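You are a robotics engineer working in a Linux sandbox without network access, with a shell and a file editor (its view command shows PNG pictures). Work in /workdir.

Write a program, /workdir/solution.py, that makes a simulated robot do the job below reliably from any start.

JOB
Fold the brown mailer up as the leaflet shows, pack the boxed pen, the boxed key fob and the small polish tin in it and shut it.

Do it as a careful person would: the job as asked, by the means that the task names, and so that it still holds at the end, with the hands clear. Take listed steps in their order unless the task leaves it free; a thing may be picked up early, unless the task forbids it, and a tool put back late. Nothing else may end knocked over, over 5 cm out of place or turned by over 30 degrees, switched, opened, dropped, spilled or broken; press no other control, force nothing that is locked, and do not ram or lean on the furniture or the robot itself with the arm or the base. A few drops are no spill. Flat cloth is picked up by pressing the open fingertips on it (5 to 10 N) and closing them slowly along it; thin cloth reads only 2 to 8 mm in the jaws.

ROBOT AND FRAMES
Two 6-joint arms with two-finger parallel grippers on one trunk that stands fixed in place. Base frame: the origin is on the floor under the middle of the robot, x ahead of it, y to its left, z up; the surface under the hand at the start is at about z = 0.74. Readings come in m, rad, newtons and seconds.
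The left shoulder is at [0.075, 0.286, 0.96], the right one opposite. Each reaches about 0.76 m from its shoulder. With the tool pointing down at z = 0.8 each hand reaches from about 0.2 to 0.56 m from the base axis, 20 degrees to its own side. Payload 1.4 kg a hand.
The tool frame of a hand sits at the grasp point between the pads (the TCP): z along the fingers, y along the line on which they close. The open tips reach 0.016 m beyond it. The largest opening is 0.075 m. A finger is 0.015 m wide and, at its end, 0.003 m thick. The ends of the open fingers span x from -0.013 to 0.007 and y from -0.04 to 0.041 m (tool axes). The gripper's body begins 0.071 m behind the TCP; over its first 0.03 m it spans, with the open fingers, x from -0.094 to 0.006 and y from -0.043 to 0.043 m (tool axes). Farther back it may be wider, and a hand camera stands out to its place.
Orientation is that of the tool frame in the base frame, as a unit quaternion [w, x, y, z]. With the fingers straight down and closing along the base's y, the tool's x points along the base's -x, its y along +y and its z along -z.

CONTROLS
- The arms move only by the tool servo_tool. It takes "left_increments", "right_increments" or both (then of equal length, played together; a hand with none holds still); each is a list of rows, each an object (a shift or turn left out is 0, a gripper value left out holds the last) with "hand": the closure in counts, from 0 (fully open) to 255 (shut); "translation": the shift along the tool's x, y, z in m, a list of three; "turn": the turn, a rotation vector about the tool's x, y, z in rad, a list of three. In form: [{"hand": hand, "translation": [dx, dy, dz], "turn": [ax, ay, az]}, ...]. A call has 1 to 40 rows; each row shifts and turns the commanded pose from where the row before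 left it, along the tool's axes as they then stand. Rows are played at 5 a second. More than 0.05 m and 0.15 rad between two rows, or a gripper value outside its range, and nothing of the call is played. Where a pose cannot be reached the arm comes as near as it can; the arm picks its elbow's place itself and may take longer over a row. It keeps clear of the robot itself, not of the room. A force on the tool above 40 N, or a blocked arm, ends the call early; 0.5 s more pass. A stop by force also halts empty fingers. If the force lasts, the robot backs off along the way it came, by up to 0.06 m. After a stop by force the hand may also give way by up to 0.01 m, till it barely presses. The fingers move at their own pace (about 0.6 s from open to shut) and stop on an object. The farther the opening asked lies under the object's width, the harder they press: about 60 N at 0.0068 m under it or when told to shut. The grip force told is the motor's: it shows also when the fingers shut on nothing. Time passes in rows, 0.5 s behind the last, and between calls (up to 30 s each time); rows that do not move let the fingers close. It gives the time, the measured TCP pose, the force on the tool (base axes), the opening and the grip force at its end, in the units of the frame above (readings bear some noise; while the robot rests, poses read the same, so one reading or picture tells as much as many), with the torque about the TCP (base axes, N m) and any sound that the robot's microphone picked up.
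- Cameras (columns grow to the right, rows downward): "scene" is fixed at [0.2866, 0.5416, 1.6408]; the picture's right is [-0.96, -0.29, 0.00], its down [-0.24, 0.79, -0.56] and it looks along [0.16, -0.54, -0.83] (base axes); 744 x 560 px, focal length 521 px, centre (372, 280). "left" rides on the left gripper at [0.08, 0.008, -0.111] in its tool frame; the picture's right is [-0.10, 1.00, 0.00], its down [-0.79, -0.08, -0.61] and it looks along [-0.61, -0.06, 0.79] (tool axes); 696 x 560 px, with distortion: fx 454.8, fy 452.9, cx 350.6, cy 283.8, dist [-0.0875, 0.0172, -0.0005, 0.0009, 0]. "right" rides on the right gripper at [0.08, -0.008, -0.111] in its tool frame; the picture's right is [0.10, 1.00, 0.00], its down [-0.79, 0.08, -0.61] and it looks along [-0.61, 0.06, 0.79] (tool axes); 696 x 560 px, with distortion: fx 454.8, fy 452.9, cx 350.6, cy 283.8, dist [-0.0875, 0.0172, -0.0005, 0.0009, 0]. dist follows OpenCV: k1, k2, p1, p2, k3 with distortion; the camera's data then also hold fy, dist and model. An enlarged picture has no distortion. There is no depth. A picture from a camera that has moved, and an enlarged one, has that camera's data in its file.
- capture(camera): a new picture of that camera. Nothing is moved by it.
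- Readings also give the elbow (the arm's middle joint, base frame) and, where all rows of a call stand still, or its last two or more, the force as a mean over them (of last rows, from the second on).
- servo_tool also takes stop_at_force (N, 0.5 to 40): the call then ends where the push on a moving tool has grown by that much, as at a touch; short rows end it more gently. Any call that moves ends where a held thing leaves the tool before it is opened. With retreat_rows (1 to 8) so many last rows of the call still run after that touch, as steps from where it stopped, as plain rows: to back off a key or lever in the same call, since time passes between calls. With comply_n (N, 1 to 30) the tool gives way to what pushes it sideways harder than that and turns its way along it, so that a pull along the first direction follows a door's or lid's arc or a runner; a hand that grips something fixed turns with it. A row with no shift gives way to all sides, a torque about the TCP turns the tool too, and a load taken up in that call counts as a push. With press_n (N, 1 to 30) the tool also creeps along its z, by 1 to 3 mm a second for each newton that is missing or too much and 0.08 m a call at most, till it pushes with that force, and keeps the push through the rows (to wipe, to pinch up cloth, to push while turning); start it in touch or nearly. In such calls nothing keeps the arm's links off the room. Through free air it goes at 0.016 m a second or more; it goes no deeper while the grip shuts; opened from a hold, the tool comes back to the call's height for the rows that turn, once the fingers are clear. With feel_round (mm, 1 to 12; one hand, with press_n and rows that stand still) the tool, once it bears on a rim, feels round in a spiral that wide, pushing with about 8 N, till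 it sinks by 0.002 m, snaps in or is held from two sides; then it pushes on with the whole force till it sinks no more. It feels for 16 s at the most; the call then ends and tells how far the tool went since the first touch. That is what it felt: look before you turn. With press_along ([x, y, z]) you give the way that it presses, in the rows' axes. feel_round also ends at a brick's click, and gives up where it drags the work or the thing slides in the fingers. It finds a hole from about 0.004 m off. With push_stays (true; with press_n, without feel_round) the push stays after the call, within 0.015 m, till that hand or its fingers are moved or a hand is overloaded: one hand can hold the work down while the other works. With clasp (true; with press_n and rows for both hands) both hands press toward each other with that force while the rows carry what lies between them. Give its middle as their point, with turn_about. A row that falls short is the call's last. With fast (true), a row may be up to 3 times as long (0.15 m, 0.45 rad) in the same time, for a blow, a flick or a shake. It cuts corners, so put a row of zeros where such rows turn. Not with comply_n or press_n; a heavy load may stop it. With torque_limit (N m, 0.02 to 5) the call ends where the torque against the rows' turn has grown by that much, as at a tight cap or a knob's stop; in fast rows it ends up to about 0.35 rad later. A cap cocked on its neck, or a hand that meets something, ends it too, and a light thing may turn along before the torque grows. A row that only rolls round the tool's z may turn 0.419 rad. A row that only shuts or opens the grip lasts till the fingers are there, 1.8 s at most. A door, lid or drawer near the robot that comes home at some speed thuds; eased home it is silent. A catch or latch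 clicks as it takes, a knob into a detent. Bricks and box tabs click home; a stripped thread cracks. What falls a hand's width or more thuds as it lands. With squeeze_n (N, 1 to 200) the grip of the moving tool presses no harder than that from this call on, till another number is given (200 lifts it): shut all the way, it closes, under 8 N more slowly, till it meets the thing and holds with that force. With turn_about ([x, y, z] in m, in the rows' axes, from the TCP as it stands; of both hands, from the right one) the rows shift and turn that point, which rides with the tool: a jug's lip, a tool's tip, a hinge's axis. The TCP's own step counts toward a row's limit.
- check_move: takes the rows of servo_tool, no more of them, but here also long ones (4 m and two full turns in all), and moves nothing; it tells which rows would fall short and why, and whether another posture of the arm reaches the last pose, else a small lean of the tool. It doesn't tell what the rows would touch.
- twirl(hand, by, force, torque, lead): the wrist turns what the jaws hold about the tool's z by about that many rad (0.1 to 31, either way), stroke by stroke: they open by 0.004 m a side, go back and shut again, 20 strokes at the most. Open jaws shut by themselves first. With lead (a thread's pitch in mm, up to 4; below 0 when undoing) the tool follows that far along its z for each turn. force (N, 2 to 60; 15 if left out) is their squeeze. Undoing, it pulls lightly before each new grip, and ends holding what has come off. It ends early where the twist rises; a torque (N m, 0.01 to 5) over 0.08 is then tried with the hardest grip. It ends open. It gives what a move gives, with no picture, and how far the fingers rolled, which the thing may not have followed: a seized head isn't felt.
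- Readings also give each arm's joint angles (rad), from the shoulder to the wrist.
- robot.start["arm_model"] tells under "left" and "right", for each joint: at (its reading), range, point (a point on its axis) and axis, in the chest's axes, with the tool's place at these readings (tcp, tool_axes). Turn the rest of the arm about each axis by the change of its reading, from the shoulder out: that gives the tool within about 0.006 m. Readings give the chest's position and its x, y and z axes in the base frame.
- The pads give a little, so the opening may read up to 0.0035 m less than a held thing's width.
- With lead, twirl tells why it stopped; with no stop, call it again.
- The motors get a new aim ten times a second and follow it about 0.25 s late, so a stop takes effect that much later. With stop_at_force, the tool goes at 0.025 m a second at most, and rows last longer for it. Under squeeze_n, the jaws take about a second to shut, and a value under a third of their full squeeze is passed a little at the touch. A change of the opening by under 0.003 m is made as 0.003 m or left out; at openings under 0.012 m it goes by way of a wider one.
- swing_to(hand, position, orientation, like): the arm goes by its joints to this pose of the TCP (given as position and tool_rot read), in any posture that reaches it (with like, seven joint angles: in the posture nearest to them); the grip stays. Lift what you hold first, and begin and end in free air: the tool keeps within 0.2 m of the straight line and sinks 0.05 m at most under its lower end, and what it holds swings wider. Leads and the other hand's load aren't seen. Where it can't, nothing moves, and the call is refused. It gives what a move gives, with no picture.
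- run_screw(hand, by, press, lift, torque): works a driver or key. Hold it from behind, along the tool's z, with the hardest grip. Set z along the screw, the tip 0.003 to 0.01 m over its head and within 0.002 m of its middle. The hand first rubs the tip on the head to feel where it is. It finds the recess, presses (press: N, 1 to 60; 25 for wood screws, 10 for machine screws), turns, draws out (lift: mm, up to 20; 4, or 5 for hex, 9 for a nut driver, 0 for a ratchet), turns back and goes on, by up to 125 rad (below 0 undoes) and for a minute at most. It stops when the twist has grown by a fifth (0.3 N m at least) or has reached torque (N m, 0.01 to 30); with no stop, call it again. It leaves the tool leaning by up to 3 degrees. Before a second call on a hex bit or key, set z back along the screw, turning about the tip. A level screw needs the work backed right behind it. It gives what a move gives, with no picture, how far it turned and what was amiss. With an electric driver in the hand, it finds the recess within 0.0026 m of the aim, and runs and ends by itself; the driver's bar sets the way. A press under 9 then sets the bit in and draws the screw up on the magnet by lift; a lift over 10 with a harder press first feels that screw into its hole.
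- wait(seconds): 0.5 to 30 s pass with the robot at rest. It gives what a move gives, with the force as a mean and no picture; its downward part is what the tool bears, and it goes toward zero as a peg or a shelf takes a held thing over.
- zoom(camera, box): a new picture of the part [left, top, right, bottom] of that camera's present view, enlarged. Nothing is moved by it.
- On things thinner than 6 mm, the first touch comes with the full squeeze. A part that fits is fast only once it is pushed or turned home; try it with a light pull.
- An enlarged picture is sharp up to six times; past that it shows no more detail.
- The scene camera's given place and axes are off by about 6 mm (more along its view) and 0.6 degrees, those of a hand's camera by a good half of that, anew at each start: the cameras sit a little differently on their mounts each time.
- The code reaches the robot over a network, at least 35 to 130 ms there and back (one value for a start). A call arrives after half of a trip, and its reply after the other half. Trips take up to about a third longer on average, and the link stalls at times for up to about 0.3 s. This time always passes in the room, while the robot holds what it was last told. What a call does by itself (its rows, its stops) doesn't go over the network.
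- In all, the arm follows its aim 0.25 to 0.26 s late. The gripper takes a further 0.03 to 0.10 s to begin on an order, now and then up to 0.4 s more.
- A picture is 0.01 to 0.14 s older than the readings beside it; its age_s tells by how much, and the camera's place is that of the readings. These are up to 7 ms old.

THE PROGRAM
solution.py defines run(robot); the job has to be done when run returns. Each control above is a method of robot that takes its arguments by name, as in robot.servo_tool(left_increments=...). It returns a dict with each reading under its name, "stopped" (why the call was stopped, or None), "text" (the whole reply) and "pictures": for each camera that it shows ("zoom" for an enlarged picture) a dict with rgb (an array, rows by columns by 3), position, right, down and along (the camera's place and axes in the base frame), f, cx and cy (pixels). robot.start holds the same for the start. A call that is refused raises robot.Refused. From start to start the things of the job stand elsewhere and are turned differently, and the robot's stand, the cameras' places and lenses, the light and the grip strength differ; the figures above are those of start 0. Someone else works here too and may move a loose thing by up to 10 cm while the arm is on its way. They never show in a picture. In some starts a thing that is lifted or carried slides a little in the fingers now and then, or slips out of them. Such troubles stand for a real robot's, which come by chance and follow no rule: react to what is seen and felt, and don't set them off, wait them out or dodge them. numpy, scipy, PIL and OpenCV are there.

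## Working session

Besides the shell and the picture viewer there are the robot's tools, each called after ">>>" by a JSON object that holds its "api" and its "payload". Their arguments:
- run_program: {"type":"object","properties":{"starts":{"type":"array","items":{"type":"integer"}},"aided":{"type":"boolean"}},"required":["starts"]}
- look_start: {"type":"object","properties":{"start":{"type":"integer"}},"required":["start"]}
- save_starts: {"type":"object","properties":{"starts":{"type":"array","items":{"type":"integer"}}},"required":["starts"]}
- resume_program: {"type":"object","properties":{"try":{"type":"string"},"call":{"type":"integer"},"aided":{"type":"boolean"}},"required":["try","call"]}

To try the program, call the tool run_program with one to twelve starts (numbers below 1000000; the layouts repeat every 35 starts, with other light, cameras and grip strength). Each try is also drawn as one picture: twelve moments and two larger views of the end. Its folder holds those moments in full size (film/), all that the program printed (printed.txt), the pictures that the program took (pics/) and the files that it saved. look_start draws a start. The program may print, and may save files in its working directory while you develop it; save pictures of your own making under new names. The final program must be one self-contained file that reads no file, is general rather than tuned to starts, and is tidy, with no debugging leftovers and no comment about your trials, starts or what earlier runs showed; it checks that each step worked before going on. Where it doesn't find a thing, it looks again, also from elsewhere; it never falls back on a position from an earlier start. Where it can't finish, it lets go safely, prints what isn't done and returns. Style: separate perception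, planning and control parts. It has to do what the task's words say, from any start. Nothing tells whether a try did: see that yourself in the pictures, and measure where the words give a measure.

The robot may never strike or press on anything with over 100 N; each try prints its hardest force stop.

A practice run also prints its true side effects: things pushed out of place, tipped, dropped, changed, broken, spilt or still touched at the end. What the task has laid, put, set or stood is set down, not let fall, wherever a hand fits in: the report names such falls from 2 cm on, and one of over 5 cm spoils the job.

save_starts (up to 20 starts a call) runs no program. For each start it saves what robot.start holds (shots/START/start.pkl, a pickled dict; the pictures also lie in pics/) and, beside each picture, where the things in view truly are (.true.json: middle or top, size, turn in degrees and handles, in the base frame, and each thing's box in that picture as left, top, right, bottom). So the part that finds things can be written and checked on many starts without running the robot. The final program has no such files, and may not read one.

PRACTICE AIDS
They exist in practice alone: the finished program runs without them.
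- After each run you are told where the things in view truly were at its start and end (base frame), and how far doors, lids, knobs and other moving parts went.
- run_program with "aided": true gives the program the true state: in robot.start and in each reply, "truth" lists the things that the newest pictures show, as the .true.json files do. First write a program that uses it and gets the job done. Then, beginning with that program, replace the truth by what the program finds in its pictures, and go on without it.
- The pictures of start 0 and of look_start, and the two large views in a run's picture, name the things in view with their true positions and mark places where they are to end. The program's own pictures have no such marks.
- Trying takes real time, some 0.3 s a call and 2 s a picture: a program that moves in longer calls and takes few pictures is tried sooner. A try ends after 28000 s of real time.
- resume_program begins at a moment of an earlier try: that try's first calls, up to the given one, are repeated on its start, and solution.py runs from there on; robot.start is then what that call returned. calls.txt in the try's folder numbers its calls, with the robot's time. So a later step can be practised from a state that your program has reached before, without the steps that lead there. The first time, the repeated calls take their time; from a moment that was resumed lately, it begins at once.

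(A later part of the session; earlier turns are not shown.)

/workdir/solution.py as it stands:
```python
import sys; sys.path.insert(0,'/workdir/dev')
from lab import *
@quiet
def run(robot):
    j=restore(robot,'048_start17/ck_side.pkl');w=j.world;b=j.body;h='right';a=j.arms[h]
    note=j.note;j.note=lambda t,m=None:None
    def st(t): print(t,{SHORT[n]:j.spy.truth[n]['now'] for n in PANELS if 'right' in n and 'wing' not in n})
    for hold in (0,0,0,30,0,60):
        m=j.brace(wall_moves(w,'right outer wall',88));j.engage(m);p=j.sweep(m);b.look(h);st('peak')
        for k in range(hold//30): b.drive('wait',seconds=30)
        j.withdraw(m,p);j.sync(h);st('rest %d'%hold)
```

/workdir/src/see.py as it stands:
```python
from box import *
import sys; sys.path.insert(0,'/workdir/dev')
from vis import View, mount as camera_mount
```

```bash
cd /workdir; ls; ls src dev; wc -l src/*.py dev/*.py solution.py; ls runs | tail -5
```

```text
dev
last.sh
old
pics
runs
shots
solution.py
src
start0
dev:
__pycache__
dry.py
ed.py
feas.py
kin.py
lab.py
layouts.py
model.py
mont.py
top.py
vis.py

src:
__pycache__
box.py
ctl.py
geo.py
job.py
moves.py
plan.py
see.py
   67 src/box.py
  191 src/ctl.py
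  223 src/geo.py
  220 src/job.py
  468 src/moves.py
  178 src/plan.py
    3 src/see.py
   16 dev/dry.py
    4 dev/ed.py
   25 dev/feas.py
   66 dev/kin.py
   97 dev/lab.py
   17 dev/layouts.py
   61 dev/model.py
    9 dev/mont.py
   10 dev/top.py
  121 dev/vis.py
   11 solution.py
 1787 total
046_start17
047_start17
048_start17
049_start17
050_start17
```

```bash
cd /workdir; cat src/geo.py src/box.py
```

```text
from contextlib import suppress

import cv2
import numpy as np
from scipy.optimize import least_squares
from scipy.sparse.csgraph import dijkstra
from scipy.spatial import ConvexHull
from scipy.spatial.transform import Rotation


class Trouble(Exception):
    """A step that cannot be planned or did not work."""


# ======================================================================================================================
# Geometry
# ======================================================================================================================

X, Y, Z = np.eye(3)
DEG = np.pi / 180
TABLE = 0.74
HANDS = ('left', 'right')
SIGN = {'left': 1, 'right': -1}
OTHER = {'left': 'right', 'right': 'left'}


def unit(vector):
    vector = np.asarray(vector, float)
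    return vector / np.linalg.norm(vector, axis=-1, keepdims=True)


def rot(axis, angle=1.0):
    """Rotation matrices of the rotation vectors axis * angle."""
    vector = np.asarray(axis, float) * np.asarray(angle, float)[..., None]
    turns = np.linalg.norm(vector, axis=-1)[..., None, None] / np.pi
    skew = np.cross(np.eye(3), vector[..., None, :])
    return np.eye(3) + np.sinc(turns) * skew + 0.5 * np.sinc(turns / 2) ** 2 * (skew @ skew)


def rotvec(matrix):
    return Rotation.from_matrix(matrix).as_rotvec()


def pose(turn=np.eye(3), place=(0, 0, 0)):
    turn, place = np.asarray(turn, float), np.asarray(place, float)
    result = np.zeros(np.broadcast_shapes(turn.shape[:-2], place.shape[:-1]) + (4, 4))
    result[..., :3, :3], result[..., :3, 3], result[..., 3, 3] = turn, place, 1
    return result


def shift(place):
    return pose(place=place)


def turned(matrix, vector):
    return (matrix[..., :3, :3] @ np.asarray(vector, float)[..., None])[..., 0]


def inv(frame):
    back = np.swapaxes(frame[..., :3, :3], -1, -2)
    return pose(back, -turned(back, frame[..., :3, 3]))


def apply(frame, points):
    return np.asarray(points, float) @ frame[:3, :3].T + frame[:3, 3]


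def about(point, axis, angle):
    """Motion that turns about the line through the point."""
    turn = rot(axis, angle)
    return pose(turn, point - turned(turn, point))


def twist(vector):
    return pose(rot(vector[3:6]), vector[:3])


def untwist(frame):
    return np.r_[frame[:3, 3], rotvec(frame[:3, :3])]


def axes(z, x):
    """Orientation with the given z axis and its x axis as near as may be to the given one."""
    z = unit(z)
    y = unit(np.cross(z, x))
    return np.stack(np.broadcast_arrays(np.cross(y, z), y, z), -1)


def on_table(x, y, yaw):
    return pose(rot(Z, yaw), np.stack(np.broadcast_arrays(x, y, TABLE), -1))


def heading(frame):
    return np.arctan2(frame[..., 1, 0], frame[..., 0, 0])


def gap(first, second):
    """Distance and angle between two poses."""
    step = untwist(inv(first) @ second)
    return np.linalg.norm(step[:3]), np.linalg.norm(step[3:])


def line(start, ends, step=0.01, turn=0.08):
    """Poses in small steps from the start through the ends."""
    path = []
    for end in ends:
        distance, angle = gap(start, end)
        count = max(1, int(np.ceil(max(distance / step, angle / turn))))
        path += [start @ twist(untwist(inv(start) @ end) * (k + 1) / count) for k in range(count)]
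        start = end
    return path


def grid(*ranges):
    """All combinations of the values, as one flat array for each range."""
    return [values.ravel() for values in np.meshgrid(*ranges, indexing='ij')]


# ======================================================================================================================
# Model of an arm
# ======================================================================================================================

STRAIGHT = np.array([0, 0, np.pi / 2, 0, np.pi / 2, 0])
LOWEST = np.array([-2.583, -1.536, 0.035, -1.536, 0.035, -2.059])
HIGHEST = np.array([3.019, 2.059, 3.054, 1.536, 3.107, 2.059])
GAINS = np.array([80, 80, 80, 10, 10, 10])
FLEX = np.array([0, 0.06, 0.06, 0.55, 0.55, 0]) * DEG
OPEN = 0.075
TIP = 0.015


class Chain:
    """Kinematics of an arm; base and offset hold what calibration found out about it."""

    def __init__(self, hand):
        self.sign = side = SIGN[hand]
        places = [(0.06, 0.9191), (0.08, 0.96), (0.08, 1.224), (0.325, 1.284), (0.399, 1.284), (0.4343, 1.284)]
        self.points = np.array([(x, 0.3 * side, z) for x, z in places])
        self.axes = np.array([-side * Z, Y, Y, Y, side * Z, -side * X])
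        self.home = pose(axes(X, -Z), [0.5653, 0.3 * side, 1.24])
        self.base, self.offset = np.eye(4), np.zeros(6)

    def links(self, joints):
        """How each link has moved from the straight posture."""
        steps = about(self.points, self.axes, joints + self.offset - STRAIGHT)
        frames = [self.base]
        for k in range(6):
            frames.append(frames[-1] @ steps[..., k, :, :])
        return np.stack(frames[1:], -3)

    def tool(self, joints):
        return self.links(joints)[..., 5, :, :] @ self.home

    def joint_lines(self, joints):
        links = self.links(joints)
        return turned(links, self.points) + links[..., :3, 3], turned(links, self.axes)

    def jacobian(self, joints):
        points, directions = self.joint_lines(joints)
        return np.r_[np.cross(directions, self.tool(joints)[:3, 3] - points).T, directions.T]

    def effort(self, joints, force):
        """Torque on each joint while the fingertips push with the force."""
        points, directions = self.joint_lines(joints)
        tip = (self.tool(joints) @ shift(Z * TIP))[..., None, :3, 3]
        return np.cross(directions, tip - points) @ force

    def solve(self, tool):
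        """Joint angles for tool poses, and by how many rad they are within the arm's range."""
        tool = inv(self.base) @ tool
        wrist = tool[..., :3, 3] - 0.044 * tool[..., :3, 0] - 0.1663 * tool[..., :3, 2] - self.points[0]
        azimuth = np.arctan2(wrist[..., 1], wrist[..., 0])
        local = rot(Z, -azimuth) @ tool[..., :3, :3] @ self.home[:3, :3].T
        yaw = np.arcsin(np.clip(local[..., 1, 0], -1, 1))
        pitch = (np.arctan2(-local[..., 2, 0], local[..., 0, 0]) + 1.5) % (2 * np.pi) - 1.5
        rest = rot(Z, -yaw) @ rot(Y, -pitch) @ local
        roll = np.arctan2(rest[..., 2, 1], rest[..., 1, 1])
        out = np.hypot(wrist[..., 0], wrist[..., 1]) - 0.02 - 0.074 * np.cos(pitch)
        up = wrist[..., 2] - 0.0409 + 0.074 * np.sin(pitch)
        upper, fore, span = 0.264, np.hypot(0.245, 0.06), np.hypot(out, up)
        bend = np.arccos(np.clip((span ** 2 - upper ** 2 - fore ** 2) / (2 * upper * fore), -1, 1))
        shoulder = np.arctan2(out, up) - np.arctan2(fore * np.sin(bend), upper + fore * np.cos(bend))
        elbow = bend + np.arctan2(0.06, 0.245)
        joints = np.stack([-self.sign * azimuth, shoulder, elbow, pitch - shoulder - elbow + np.pi / 2,
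                           np.pi / 2 + self.sign * yaw, -self.sign * roll], -1) - self.offset
        margin = np.minimum(np.minimum(joints - LOWEST, HIGHEST - joints).min(-1), (bend - 0.25) / 2)
        return joints, margin - 10 * np.maximum(span - upper - fore, 0)


def finger_spheres():
    """Spheres that fill a finger, as x, y from the pad, z and radius in the tool's axes."""
    spheres = []
    for z, back, radius in ((0.0135, -0.0065, 0.0015), (0.007, -0.012, 0.002), (-0.001, -0.019, 0.003),
                            (-0.011, -0.028, 0.004), (-0.023, -0.038, 0.006), (-0.036, -0.05, 0.009),
                            (-0.051, -0.085, 0.012)):
        count = int((0.0065 - back - 2 * radius) / (0.008 + radius)) + 2
        spheres += [(x, radius, z, radius) for x in np.linspace(back + radius, 0.0065 - radius, count)]
    return np.array(spheres)


FINGER = finger_spheres()
PALM = np.array([(x, y, -0.079, 0.019) for x in np.linspace(-0.078, -0.01, 4) for y in (-0.028, 0, 0.028)]
                + [(-0.044, 0, z, 0.034) for z in (-0.11, -0.135, -0.165)]
                + [(x, 0, -0.111, 0.009) for x in (0, 0.02, 0.04, 0.06)] + [(0.083, 0, -0.114, 0.022)])
LIMBS = np.array([(1, 0.08, z, 0.045) for z in (1.1, 1.16, 1.224)]
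                 + [(2, x, 1.284, 0.042) for x in np.linspace(0.11, 0.325, 6)]
                 + [(3, 0.36, 1.32, 0.035), (3, 0.399, 1.33, 0.038)])
RADII = np.r_[FINGER[:, 3], FINGER[:, 3], PALM[:, 3], LIMBS[:, 3]]
DEPTHS = np.r_[FINGER[:, 2], FINGER[:, 2], PALM[:, 2], -np.ones(len(LIMBS))]


def hand_spheres(tool, width):
    finger = FINGER[:, :3] + Y * width / 2
    local = np.r_[finger, finger * [1, -1, 1], PALM[:, :3]]
    return local @ np.swapaxes(tool[..., :3, :3], -1, -2) + tool[..., None, :3, 3]


def arm_spheres(chain, joints, width):
    """Centres of the spheres that fill an arm; RADII holds their sizes."""
    links = chain.links(joints)
    carriers = links[..., LIMBS[:, 0].astype(int), :, :]
    limbs = turned(carriers, np.c_[LIMBS[:, 1], np.full(len(LIMBS), 0.3 * chain.sign), LIMBS[:, 2]])
    return np.concatenate([hand_spheres(links[..., 5, :, :] @ chain.home, width), limbs + carriers[..., :3, 3]], -2)
from geo import *
# ======================================================================================================================
# Model of the mailer. Its frame lies under the middle of the floor panel: x towards the lid, y to the left.
# ======================================================================================================================

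CARD = 0.003
HALF_DEPTH, HALF_WIDTH, HEIGHT = 0.0614, 0.1034, 0.0716


class Panel:
    """A panel as it lies in the flat blank, with the crease that joins it to its parent."""

    def __init__(self, parent, hinge, axis, outline):
        self.parent, self.hinge, self.axis = parent, np.r_[hinge, CARD / 2], axis
        outline = np.array(outline, float)
        following = np.roll(outline, -1, 0)
        area = np.sum(outline[:, 0] * following[:, 1] - outline[:, 1] * following[:, 0])
        self.outline = outline if area > 0 else outline[::-1]
        self.sides = ConvexHull(outline).equations
        self.outward = np.cross(Z, axis)


def make_panels():
    def mirrored(half):
        return half + [(x, -y) for x, y in half[::-1]]

    notch = [(-0.1315 + 0.011 * np.sin(a), 0.011 * np.cos(a)) for a in (1.05, 0.52, 0)]
    corner = [(0.293 + 0.023 * np.sin(a), 0.0644 + 0.023 * np.cos(a)) for a in np.linspace(0, np.pi / 2, 5)]
    ear = [(0.0647, 0.0998), (0.0647, 0.153), (0.0683, 0.1568), (0.114, 0.1568), (0.1273, 0.1323), (0.13, 0.0998)]
    wing = [(0.135, 0.0924), (0.136, 0.1005), (0.14, 0.11), (0.147, 0.1205), (0.156, 0.1312), (0.183, 0.1535),
            (0.2223, 0.1535), (0.2443, 0.0924)]
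    outer = [(-0.0625, 0.1034), (-0.0625, 0.1742), (0.0625, 0.1742), (0.0625, 0.1034)]
    top = [(-0.0585, 0.1742), (-0.0585, 0.181), (0.0585, 0.181), (0.0585, 0.1742)]
    inner = [(-0.0585, 0.181), (-0.0553, 0.249), (0.0553, 0.249), (0.0585, 0.181)]
    panels = {
        'floor': Panel(None, (0, 0), Y, mirrored([(-0.0614, 0.1034), (0.0614, 0.1034)])),
        'front wall': Panel('floor', (-0.0614, 0), Y,
                            mirrored(notch + [(-0.1315, 0.0998), (-0.0614, 0.0998)]) + [(-0.1205, 0)]),
        'back wall': Panel('floor', (0.0614, 0), -Y, mirrored([(0.0614, 0.0998), (0.1327, 0.0998)])),
        'lid': Panel('back wall', (0.1327, 0), -Y, mirrored([(0.1327, 0.0924), (0.2513, 0.0924)])),
        'tuck flap': Panel('lid', (0.2513, 0), -Y, mirrored([(0.2513, 0.0874)] + corner))}
    for side in HANDS:
        for name, parent, outline in (('front ear', 'front wall', np.array(ear) * [-1, 1]),
                                      ('back ear', 'back wall', ear), ('lid wing', 'lid', wing),
                                      ('outer wall', 'floor', outer), ('wall top', f'{side} outer wall', top),
                                      ('inner wall', f'{side} wall top', inner)):
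            outline = np.array(outline) * [1, SIGN[side]]
            panels[f'{side} {name}'] = Panel(parent, (0, outline[0, 1]), SIGN[side] * X, outline)
    return panels


PANELS = make_panels()
FLAT = {name: 0.0 for name in PANELS}


def panel_frames(folds):
    """How each panel has moved from the flat blank, for fold angles in degrees."""
    frames = {None: np.eye(4)}
    for name, panel in PANELS.items():
        frames[name] = frames[panel.parent] @ about(panel.hinge, panel.axis, folds[name] * DEG)
    del frames[None]
    return frames


def carried(name):
    """The panel and all that hang on it."""
    return [name] + [each for child, panel in PANELS.items() if panel.parent == name for each in carried(child)]
```

```bash
cd /workdir; cat src/plan.py src/ctl.py
```

```text
from box import *
# ======================================================================================================================
# Planning: what is in the way, and ways round it
# ======================================================================================================================

STAND_FRONT, STAND_TOP = 0.176, 0.87
GOOD_ENOUGH = 0.25


class Slab:
    """A convex outline in the xy plane of a frame, from z = 0 up to a height."""

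    def __init__(self, frame, sides, height):
        self.frame, self.sides, self.height = frame, sides, height

    @classmethod
    def block(cls, frame, length, width, height):
        sides = np.array([(1, 0, -length / 2), (-1, 0, -length / 2), (0, 1, -width / 2), (0, -1, -width / 2)])
        return cls(frame, sides, height)

    def distance(self, points):
        back = inv(self.frame)
        planes = np.r_[self.sides[:, :2] @ back[:2] + np.outer(self.sides[:, 2], [0, 0, 0, 1]), back[2:3]]
        values = planes[:, :3].astype(points.dtype) @ points.reshape(-1, 3).T + planes[:, 3:].astype(points.dtype)
        beside, above = values[:-1].max(0), np.abs(values[-1] - self.height / 2) - self.height / 2
        outside = np.hypot(np.maximum(beside, 0), np.maximum(above, 0))
        return (outside + np.minimum(np.maximum(beside, above), 0)).reshape(points.shape[:-1])


STAND = Slab.block(pose(place=[STAND_FRONT - 0.3, 0, 0]), 0.6, 2, STAND_TOP)


class World:
    """What is known about the room: the arms' kinematics, the mailer, and the other things on the table."""

    def __init__(self):
        self.chains = {hand: Chain(hand) for hand in HANDS}
        self.place, self.folds, self.things = None, dict(FLAT), {}

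    def but(self, place=None, folds=(), things=()):
        """The same world with the mailer elsewhere or folded otherwise, or with more things."""
        other = World.__new__(World)
        other.chains, other.things = self.chains, {**self.things, **dict(things)}
        other.place, other.folds = self.place if place is None else place, {**self.folds, **dict(folds)}
        return other

    def emptied(self):
        other = self.but()
        other.place, other.things = None, {}
        return other

    def frames(self):
        return {name: self.place @ frame for name, frame in panel_frames(self.folds).items()}

    def crease(self, name):
        """A point on a panel's crease and the axis about which it folds, in the base frame."""
        frame = self.frames()[name]
        return apply(frame, PANELS[name].hinge), turned(frame, PANELS[name].axis)

    def slabs(self):
        frames = {} if self.place is None else self.frames()
        return {**self.things, **{name: Slab(frame, PANELS[name].sides, CARD) for name, frame in frames.items()}}

    def clearance(self, spheres, touch=(), reach=0.02):
        """Least distance of arms from the room; the fingers may touch the named things as far up as reach."""
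        spheres = spheres.astype(np.float32)
        spared = np.where(DEPTHS > TIP - reach, 1, 0).astype(np.float32)
        nearest = spheres[..., 2] - TABLE + (spared if 'table' in touch else 0)
        nearest = np.minimum(nearest, STAND.distance(spheres) + (DEPTHS < -0.5))
        for name, slab in self.slabs().items():
            nearest = np.minimum(nearest, slab.distance(spheres) + (spared if name in touch else 0))
        return (nearest - RADII).min(-1)


def apart(spheres, others):
    """Least distance of arms from the postures of the other arm, less an allowance for their bulk."""
    bulky = (RADII > 0.005) | (DEPTHS > 0.013)
    ours, theirs = spheres[..., bulky, :].astype(np.float32), others[..., bulky, :].reshape(-1, 3).astype(np.float32)
    squares = (ours ** 2).sum(-1)[..., None] + (theirs ** 2).sum(-1) - 2 * ours @ theirs.T
    sizes = np.resize(RADII[bulky], len(theirs)).astype(np.float32)
    return ((np.sqrt(np.maximum(squares, 0)) - sizes).min(-1) - RADII[bulky]).min(-1) - 0.012


def merit(clearance, margin=np.inf):
    return np.minimum(np.tanh(clearance / 0.014), np.tanh(margin / 0.2))


class Station:
    """One moment of a move, for all its candidates: tool poses, opening, the world then, and what may be touched."""

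    def __init__(self, tools, width, world, *contact):
        self.tools, self.width, self.world, self.contact = tools, width, world, contact

    def spheres(self, hand, which):
        chain = self.world.chains[hand]
        return arm_spheres(chain, chain.solve(self.tools[which])[0], self.width)


def rate(hand, stations, others=None):
    """Merit of each candidate, from 1 for roomy down to 0 and less for impossible."""
    merits = np.ones(len(stations[0].tools))
    for station in stations:
        merits = np.minimum(merits, merit(np.inf, station.world.chains[hand].solve(station.tools)[1]))
    for station in stations if len(merits) else ():
        alive, dead = np.split(np.argsort(-merits), [max(np.sum(merits > 0.1), 200)])
        spheres = station.spheres(hand, alive)
        room = station.world.clearance(spheres, *station.contact)
        room = room if others is None else np.minimum(room, apart(spheres, others))
        merits[alive], merits[dead] = np.minimum(merits[alive], merit(room)), -1
    return merits


def orientations(steepest=75, step=15, rolls=12):
    """Tool orientations spread over all that lean no farther than so many degrees from straight down."""
    directions = [-Z]
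    for lean in np.arange(step, steepest + 1, step) * DEG:
        count = int(round(360 * np.sin(lean) / step))
        directions += [rot(Z, 2 * np.pi * k / count) @ rot(Y, lean) @ -Z for k in range(count)]
    return (axes(directions, unit([-1, 0.01, 0.3]))[:, None] @ rot(Z, np.arange(rolls) * 2 * np.pi / rolls)).reshape(-1, 3, 3)


def route(world, hand, start, goal, width, others):
    """Joint angles in small steps along a free way between two postures."""
    chain, rng = world.chains[hand], np.random.default_rng(0)

    def room(joints):
        spheres = arm_spheres(chain, joints, width)
        return np.minimum(world.clearance(spheres), apart(spheres, others))

    def steps(first, last):
        count = max(np.abs(last - first).max() / 0.05, gap(chain.tool(first), chain.tool(last))[0] / 0.012)
        return np.linspace(first, last, int(count) + 2)[1:]

    ends = np.array([start, goal])
    end_room, end_spheres = room(ends) - 0.002, arm_spheres(chain, ends, width)

    def is_free(first, last):
        joints = steps(first, last)
        travel = np.linalg.norm(arm_spheres(chain, joints, width)[:, None] - end_spheres, axis=-1).max(-1)
        return np.all(room(joints) > np.minimum((end_room + 0.12 * travel).min(-1), 0.025))

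    tools = chain.tool(ends)
    backed = np.concatenate([shift(Z * up) @ tools @ shift(-Z * back) @ pose(rot(Y, lean))
                             for up in (0, 0.05, 0.12, 0.2) for back in (0, 0.04, 0.09) for lean in (0, 0.4, -0.4)])
    backed, margins = chain.solve(backed)
    mixed = start + (goal - start) * rng.uniform(0, 1, (400, 1)) + rng.normal(0, 0.35, (400, 6)) - [0, 0.25, 0, 0, 0, 0]
    nodes = np.r_[backed[margins > 0.05], np.clip(mixed, LOWEST + 0.15, HIGHEST - 0.15)]
    nodes = np.r_[ends, nodes[(room(nodes) > 0.025) & (chain.solve(chain.tool(nodes))[1] > 0.05)][:220]]
    costs = np.linalg.norm((nodes[:, None] - nodes) * [1.5, 1.5, 1.2, 0.7, 0.7, 0.4], axis=-1) + 0.15
    checked = set()
    for _ in range(700):
        lengths, previous = dijkstra(costs, indices=0, return_predecessors=True)
        if np.isinf(lengths[1]):
            break
        way = [1]
        while way[0] != 0:
            way.insert(0, previous[way[0]])
        legs = list(zip(way, way[1:]))
        blocked = next((leg for leg in legs if leg not in checked and not is_free(*nodes[list(leg)])), None)
        if blocked is None:
            return [steps(nodes[first], nodes[last]) for first, last in legs]
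        checked.update(legs[:legs.index(blocked)])
        costs[blocked] = costs[blocked[::-1]] = 0
        costs[blocked[0]] *= 1 + 0.03 * (blocked[0] > 1)
        costs[:, blocked[1]] *= 1 + 0.03 * (blocked[1] > 1)
    raise Trouble(f'no free way for the {hand} arm')


def outline_of(world):
    """Corners of all panels in the base frame."""
    return np.concatenate([apply(frame, np.c_[PANELS[name].outline, np.zeros(len(PANELS[name].outline))])
                           for name, frame in world.frames().items()])


def backdrop(world):
    """The leaflet leans on its stand behind the blank: a sloping wall from the blank's far end on."""
    foot = [outline_of(world)[:, 0].max() + 0.025, 0, TABLE]
    return Slab.block(pose(rot(Y, -55 * DEG), foot) @ shift([0.15, 0, -0.1]), 0.3, 2, 0.1)
from moves import *
from see import *
# ======================================================================================================================
# Control of the arms
# ======================================================================================================================

LINK_MASSES = ((1, 0.9, 0.08, 1.09), (2, 0.8, 0.2, 1.27), (3, 0.47, 0.38, 1.3), (4, 0.4, 0.42, 1.284),
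               (5, 0.7, 0.48, 1.28))
PLAY = np.array([0.15, 0.11, 0.05, 0.04, 0.13, 0.14]) * DEG
DROOP = np.array([0, 0.003, 0.003, 0, 0, 0])


class Arm:
    """Turns true tool poses into commands for soft joints with friction, and readings into true tool poses."""

    def __init__(self, hand, chain, reply):
        self.hand, self.chain, self.nominal = hand, chain, Chain(hand)
        self.mount, self.load, self.opening = camera_mount(hand), np.zeros(3), OPEN
        self.lead, self.slack = np.zeros(6), np.zeros(6)
        self.motors = np.delete(reply[f'{hand}_joint angles'], 2)
        self.read(reply)
        self.command, self.goal = self.reading, self.tool

    def read(self, reply):
        w, x, y, z = reply[f'{self.hand}_tool_rot']
        self.reading = pose(Rotation.from_quat([x, y, z, w]).as_matrix(), reply[f'{self.hand}_position'])
        self.width = reply[f'{self.hand}_width']
        motors = np.delete(reply[f'{self.hand}_joint angles'], 2)
        tool, weights = self.nominal.tool(motors), np.repeat([4, 0.8], 3)
        error = np.r_[self.reading[:3, 3] - tool[:3, 3], rotvec(self.reading[:3, :3] @ tool[:3, :3].T)]
        jacobian = self.nominal.jacobian(motors) * weights[:, None]
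        motors = motors + np.linalg.solve(jacobian.T @ jacobian + np.eye(6), jacobian.T @ (error * weights))
        moved = motors - self.motors
        self.slack = np.clip(self.slack + np.where(np.abs(moved) > 0.0015, moved / PLAY, 0), -1, 1)
        self.motors = motors

    def weight(self, joints):
        """Torque of the arm's own weight on each joint."""
        links, (points, directions) = self.nominal.links(joints), self.nominal.joint_lines(joints)
        torque = np.zeros(6)
        for k, mass, x, z in LINK_MASSES:
            levers = apply(links[k], [x, 0.3 * self.chain.sign, z]) - points[:k + 1]
            torque[:k + 1] -= 9.81 * mass * np.cross(directions[:k + 1], levers)[:, 2]
        return torque

    def friction(self, joints):
        """How far each joint's aim has to lead it before it moves."""
        return np.array([7, 2.3 * abs(self.weight(joints)[1]), 19, 14, 15, 15]) * 1e-3

    @property
    def joints(self):
        return self.motors + FLEX * (self.weight(self.motors) - self.chain.effort(self.motors, self.load)) - PLAY * self.slack

    @property
    def tool(self):
        return self.chain.tool(self.joints)

    def spheres(self):
        return arm_spheres(self.chain, self.chain.solve(self.goal)[0], self.opening)

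    def aims(self, path, forces):
        """Aims for the motors that take the tool along the path while it pushes with the forces."""
        aims, previous = [], self.chain.solve(self.goal)[0]
        for joints, force in zip(self.chain.solve(np.array(path))[0], forces):
            self.lead, previous = np.clip(self.lead + (joints - previous) / 0.002, -1, 1), joints
            aims.append(joints + self.lead * (self.friction(joints) + PLAY) - FLEX * self.weight(joints) - DROOP
                        + self.chain.effort(joints, force) * (1 / GAINS + FLEX))
        self.goal, self.load = path[-1], np.array(forces[-1], float)
        return aims

    def felt(self):
        """The force with which the fingertips push, from how far the moving joints trail their aims."""
        friction = self.friction(self.motors)
        trailing = self.nominal.solve(self.command)[0] + DROOP - self.motors - self.slack * friction
        yielding = self.chain.effort(self.motors, np.eye(3)) / GAINS[:, None]
        return np.linalg.lstsq(yielding / friction[:, None], trailing / friction, rcond=None)[0]

    def give(self, direction):
        """How far the fingertips yield along the direction for each newton."""
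        return self.chain.effort(self.motors, direction) ** 2 @ (1 / GAINS + FLEX)

    def nudge(self):
        """An aim that takes each joint the rest of its way to the goal."""
        aim, friction = self.nominal.solve(self.command)[0], self.friction(self.motors)
        error = self.chain.solve(self.goal)[0] - self.joints
        way, off = np.sign(error), np.abs(error) > np.repeat([0.0015, 0.004], 3)
        still = self.motors + self.chain.effort(self.motors, self.load) / GAINS
        self.lead = np.where(off, way, self.lead)
        return np.where(off, still + way * np.maximum((aim - still) * way, 0.85 * friction) + 0.8 * error, aim)


class Body:
    """Both arms and the cameras."""

    def __init__(self, robot, world):
        self.robot, self.world = robot, world
        self.arms = {hand: Arm(hand, world.chains[hand], robot.start) for hand in HANDS}
        self.sounds = []

    def call(self, name, **arguments):
        try:
            return getattr(self.robot, name)(**arguments)
        except self.robot.Refused as refusal:
            raise Trouble(f'{name} was refused: {refusal}') from refusal

    def drive(self, name, **arguments):
        reply = self.call(name, **arguments)
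        for arm in self.arms.values():
            arm.read(reply)
        self.sounds += [reply['sound']] if reply.get('sound') else []
        return reply

    def send(self, aims, widths=(), **options):
        """Play lists of motor aims and of openings, all equally long, by hand."""
        widths, steps = dict(widths), {hand: [] for hand in aims}
        previous = {hand: self.arms[hand].nominal.solve(self.arms[hand].command)[0] for hand in aims}
        for k in range(len(next(iter(aims.values())))):
            aim = {hand: np.clip(aims[hand][k], LOWEST + 0.005, HIGHEST - 0.005) for hand in aims}
            for parts in range(1, 40):
                tools = {hand: self.arms[hand].nominal.tool(np.linspace(previous[hand], aim[hand], parts + 1))
                         for hand in aims}
                if all(np.all(np.less(gap(*pair), (0.048, 0.145))) for way in tools.values() for pair in zip(way, way[1:])):
                    break
            for hand in aims:
                steps[hand] += [(tool, widths[hand][k] if hand in widths else None) for tool in tools[hand][1:]]
            previous = aim
        for first in range(0, len(next(iter(steps.values()))), 40):
            rows = {f'{hand}_increments': [self.row(self.arms[hand], *step) for step in steps[hand][first:first + 40]]
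                    for hand in aims}
            reply = self.drive('servo_tool', **rows, **options)
            short = [f'{key}: {value}' for key, value in reply.items() if 'out of reach' in key]
            if reply['stopped'] or short:
                for hand in aims:
                    self.regain(hand)
                raise Trouble(reply['stopped'] or short[0])

    @staticmethod
    def row(arm, tool, width):
        step, arm.command = untwist(inv(arm.command) @ tool), tool
        row = {'translation': step[:3].tolist(), 'turn': step[3:].tolist()}
        if width is not None:
            row['hand'], arm.opening = int(round(255 * (1 - width / OPEN))), width
        return row

    def regain(self, hand):
        """After a call that ended early, make the commanded pose a known one again."""
        arm = self.arms[hand]
        arm.command = arm.reading
        x, y, z, w = Rotation.from_matrix(arm.command[:3, :3]).as_quat()
        with suppress(Trouble):
            self.drive('swing_to', hand=hand, position=arm.command[:3, 3].tolist(), orientation=[w, x, y, z])
        arm.load, arm.lead = np.zeros(3), np.zeros(6)
        arm.goal = arm.tool

    def follow(self, hand, path, force=(0, 0, 0), width=None, **options):
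        """Move through the poses, one a row; force and width are one value or one for each pose."""
        aims = self.arms[hand].aims(path, np.broadcast_to(force, (len(path), 3)))
        self.send({hand: aims}, {} if width is None else {hand: np.broadcast_to(width, len(path))}, **options)

    def go(self, hand, *tools, step=0.01, **options):
        self.follow(hand, line(self.arms[hand].goal, tools, step), **options)

    def bear(self, hand, force):
        """Change the tool's push gradually."""
        arm = self.arms[hand]
        self.follow(hand, [arm.goal] * 3, np.linspace(arm.load, force, 4)[1:])

    def grip(self, hand, width, **options):
        arm = self.arms[hand]
        self.follow(hand, [arm.goal] * 4, arm.load, width, **options)

    def settle(self, hand, tolerance=0.0015, tries=3):
        arm = self.arms[hand]
        for _ in range(tries):
            if gap(arm.tool @ shift(Z * TIP), arm.goal @ shift(Z * TIP))[0] > tolerance:
                self.send({hand: [arm.nudge()]})

    def travel(self, hand, tool, width=None):
        """Go to a pose through free air."""
        arm = self.arms[hand]
        width = arm.opening if width is None else width
        start, goal = arm.chain.solve(np.array([arm.goal, tool]))[0]
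        legs = route(self.world, hand, start, goal, max(width, arm.opening), self.arms[OTHER[hand]].spheres())
        joints = np.concatenate([np.r_[leg[:-2:2], leg[-2:]] for leg in legs])
        self.follow(hand, list(arm.chain.tool(joints)), width=width)

    def look(self, camera):
        return View(self.call('capture', camera=camera)['pictures'][camera])

    def zoom(self, camera, box):
        return View(self.call('zoom', camera=camera, box=[int(edge) for edge in box])['pictures']['zoom'])
```

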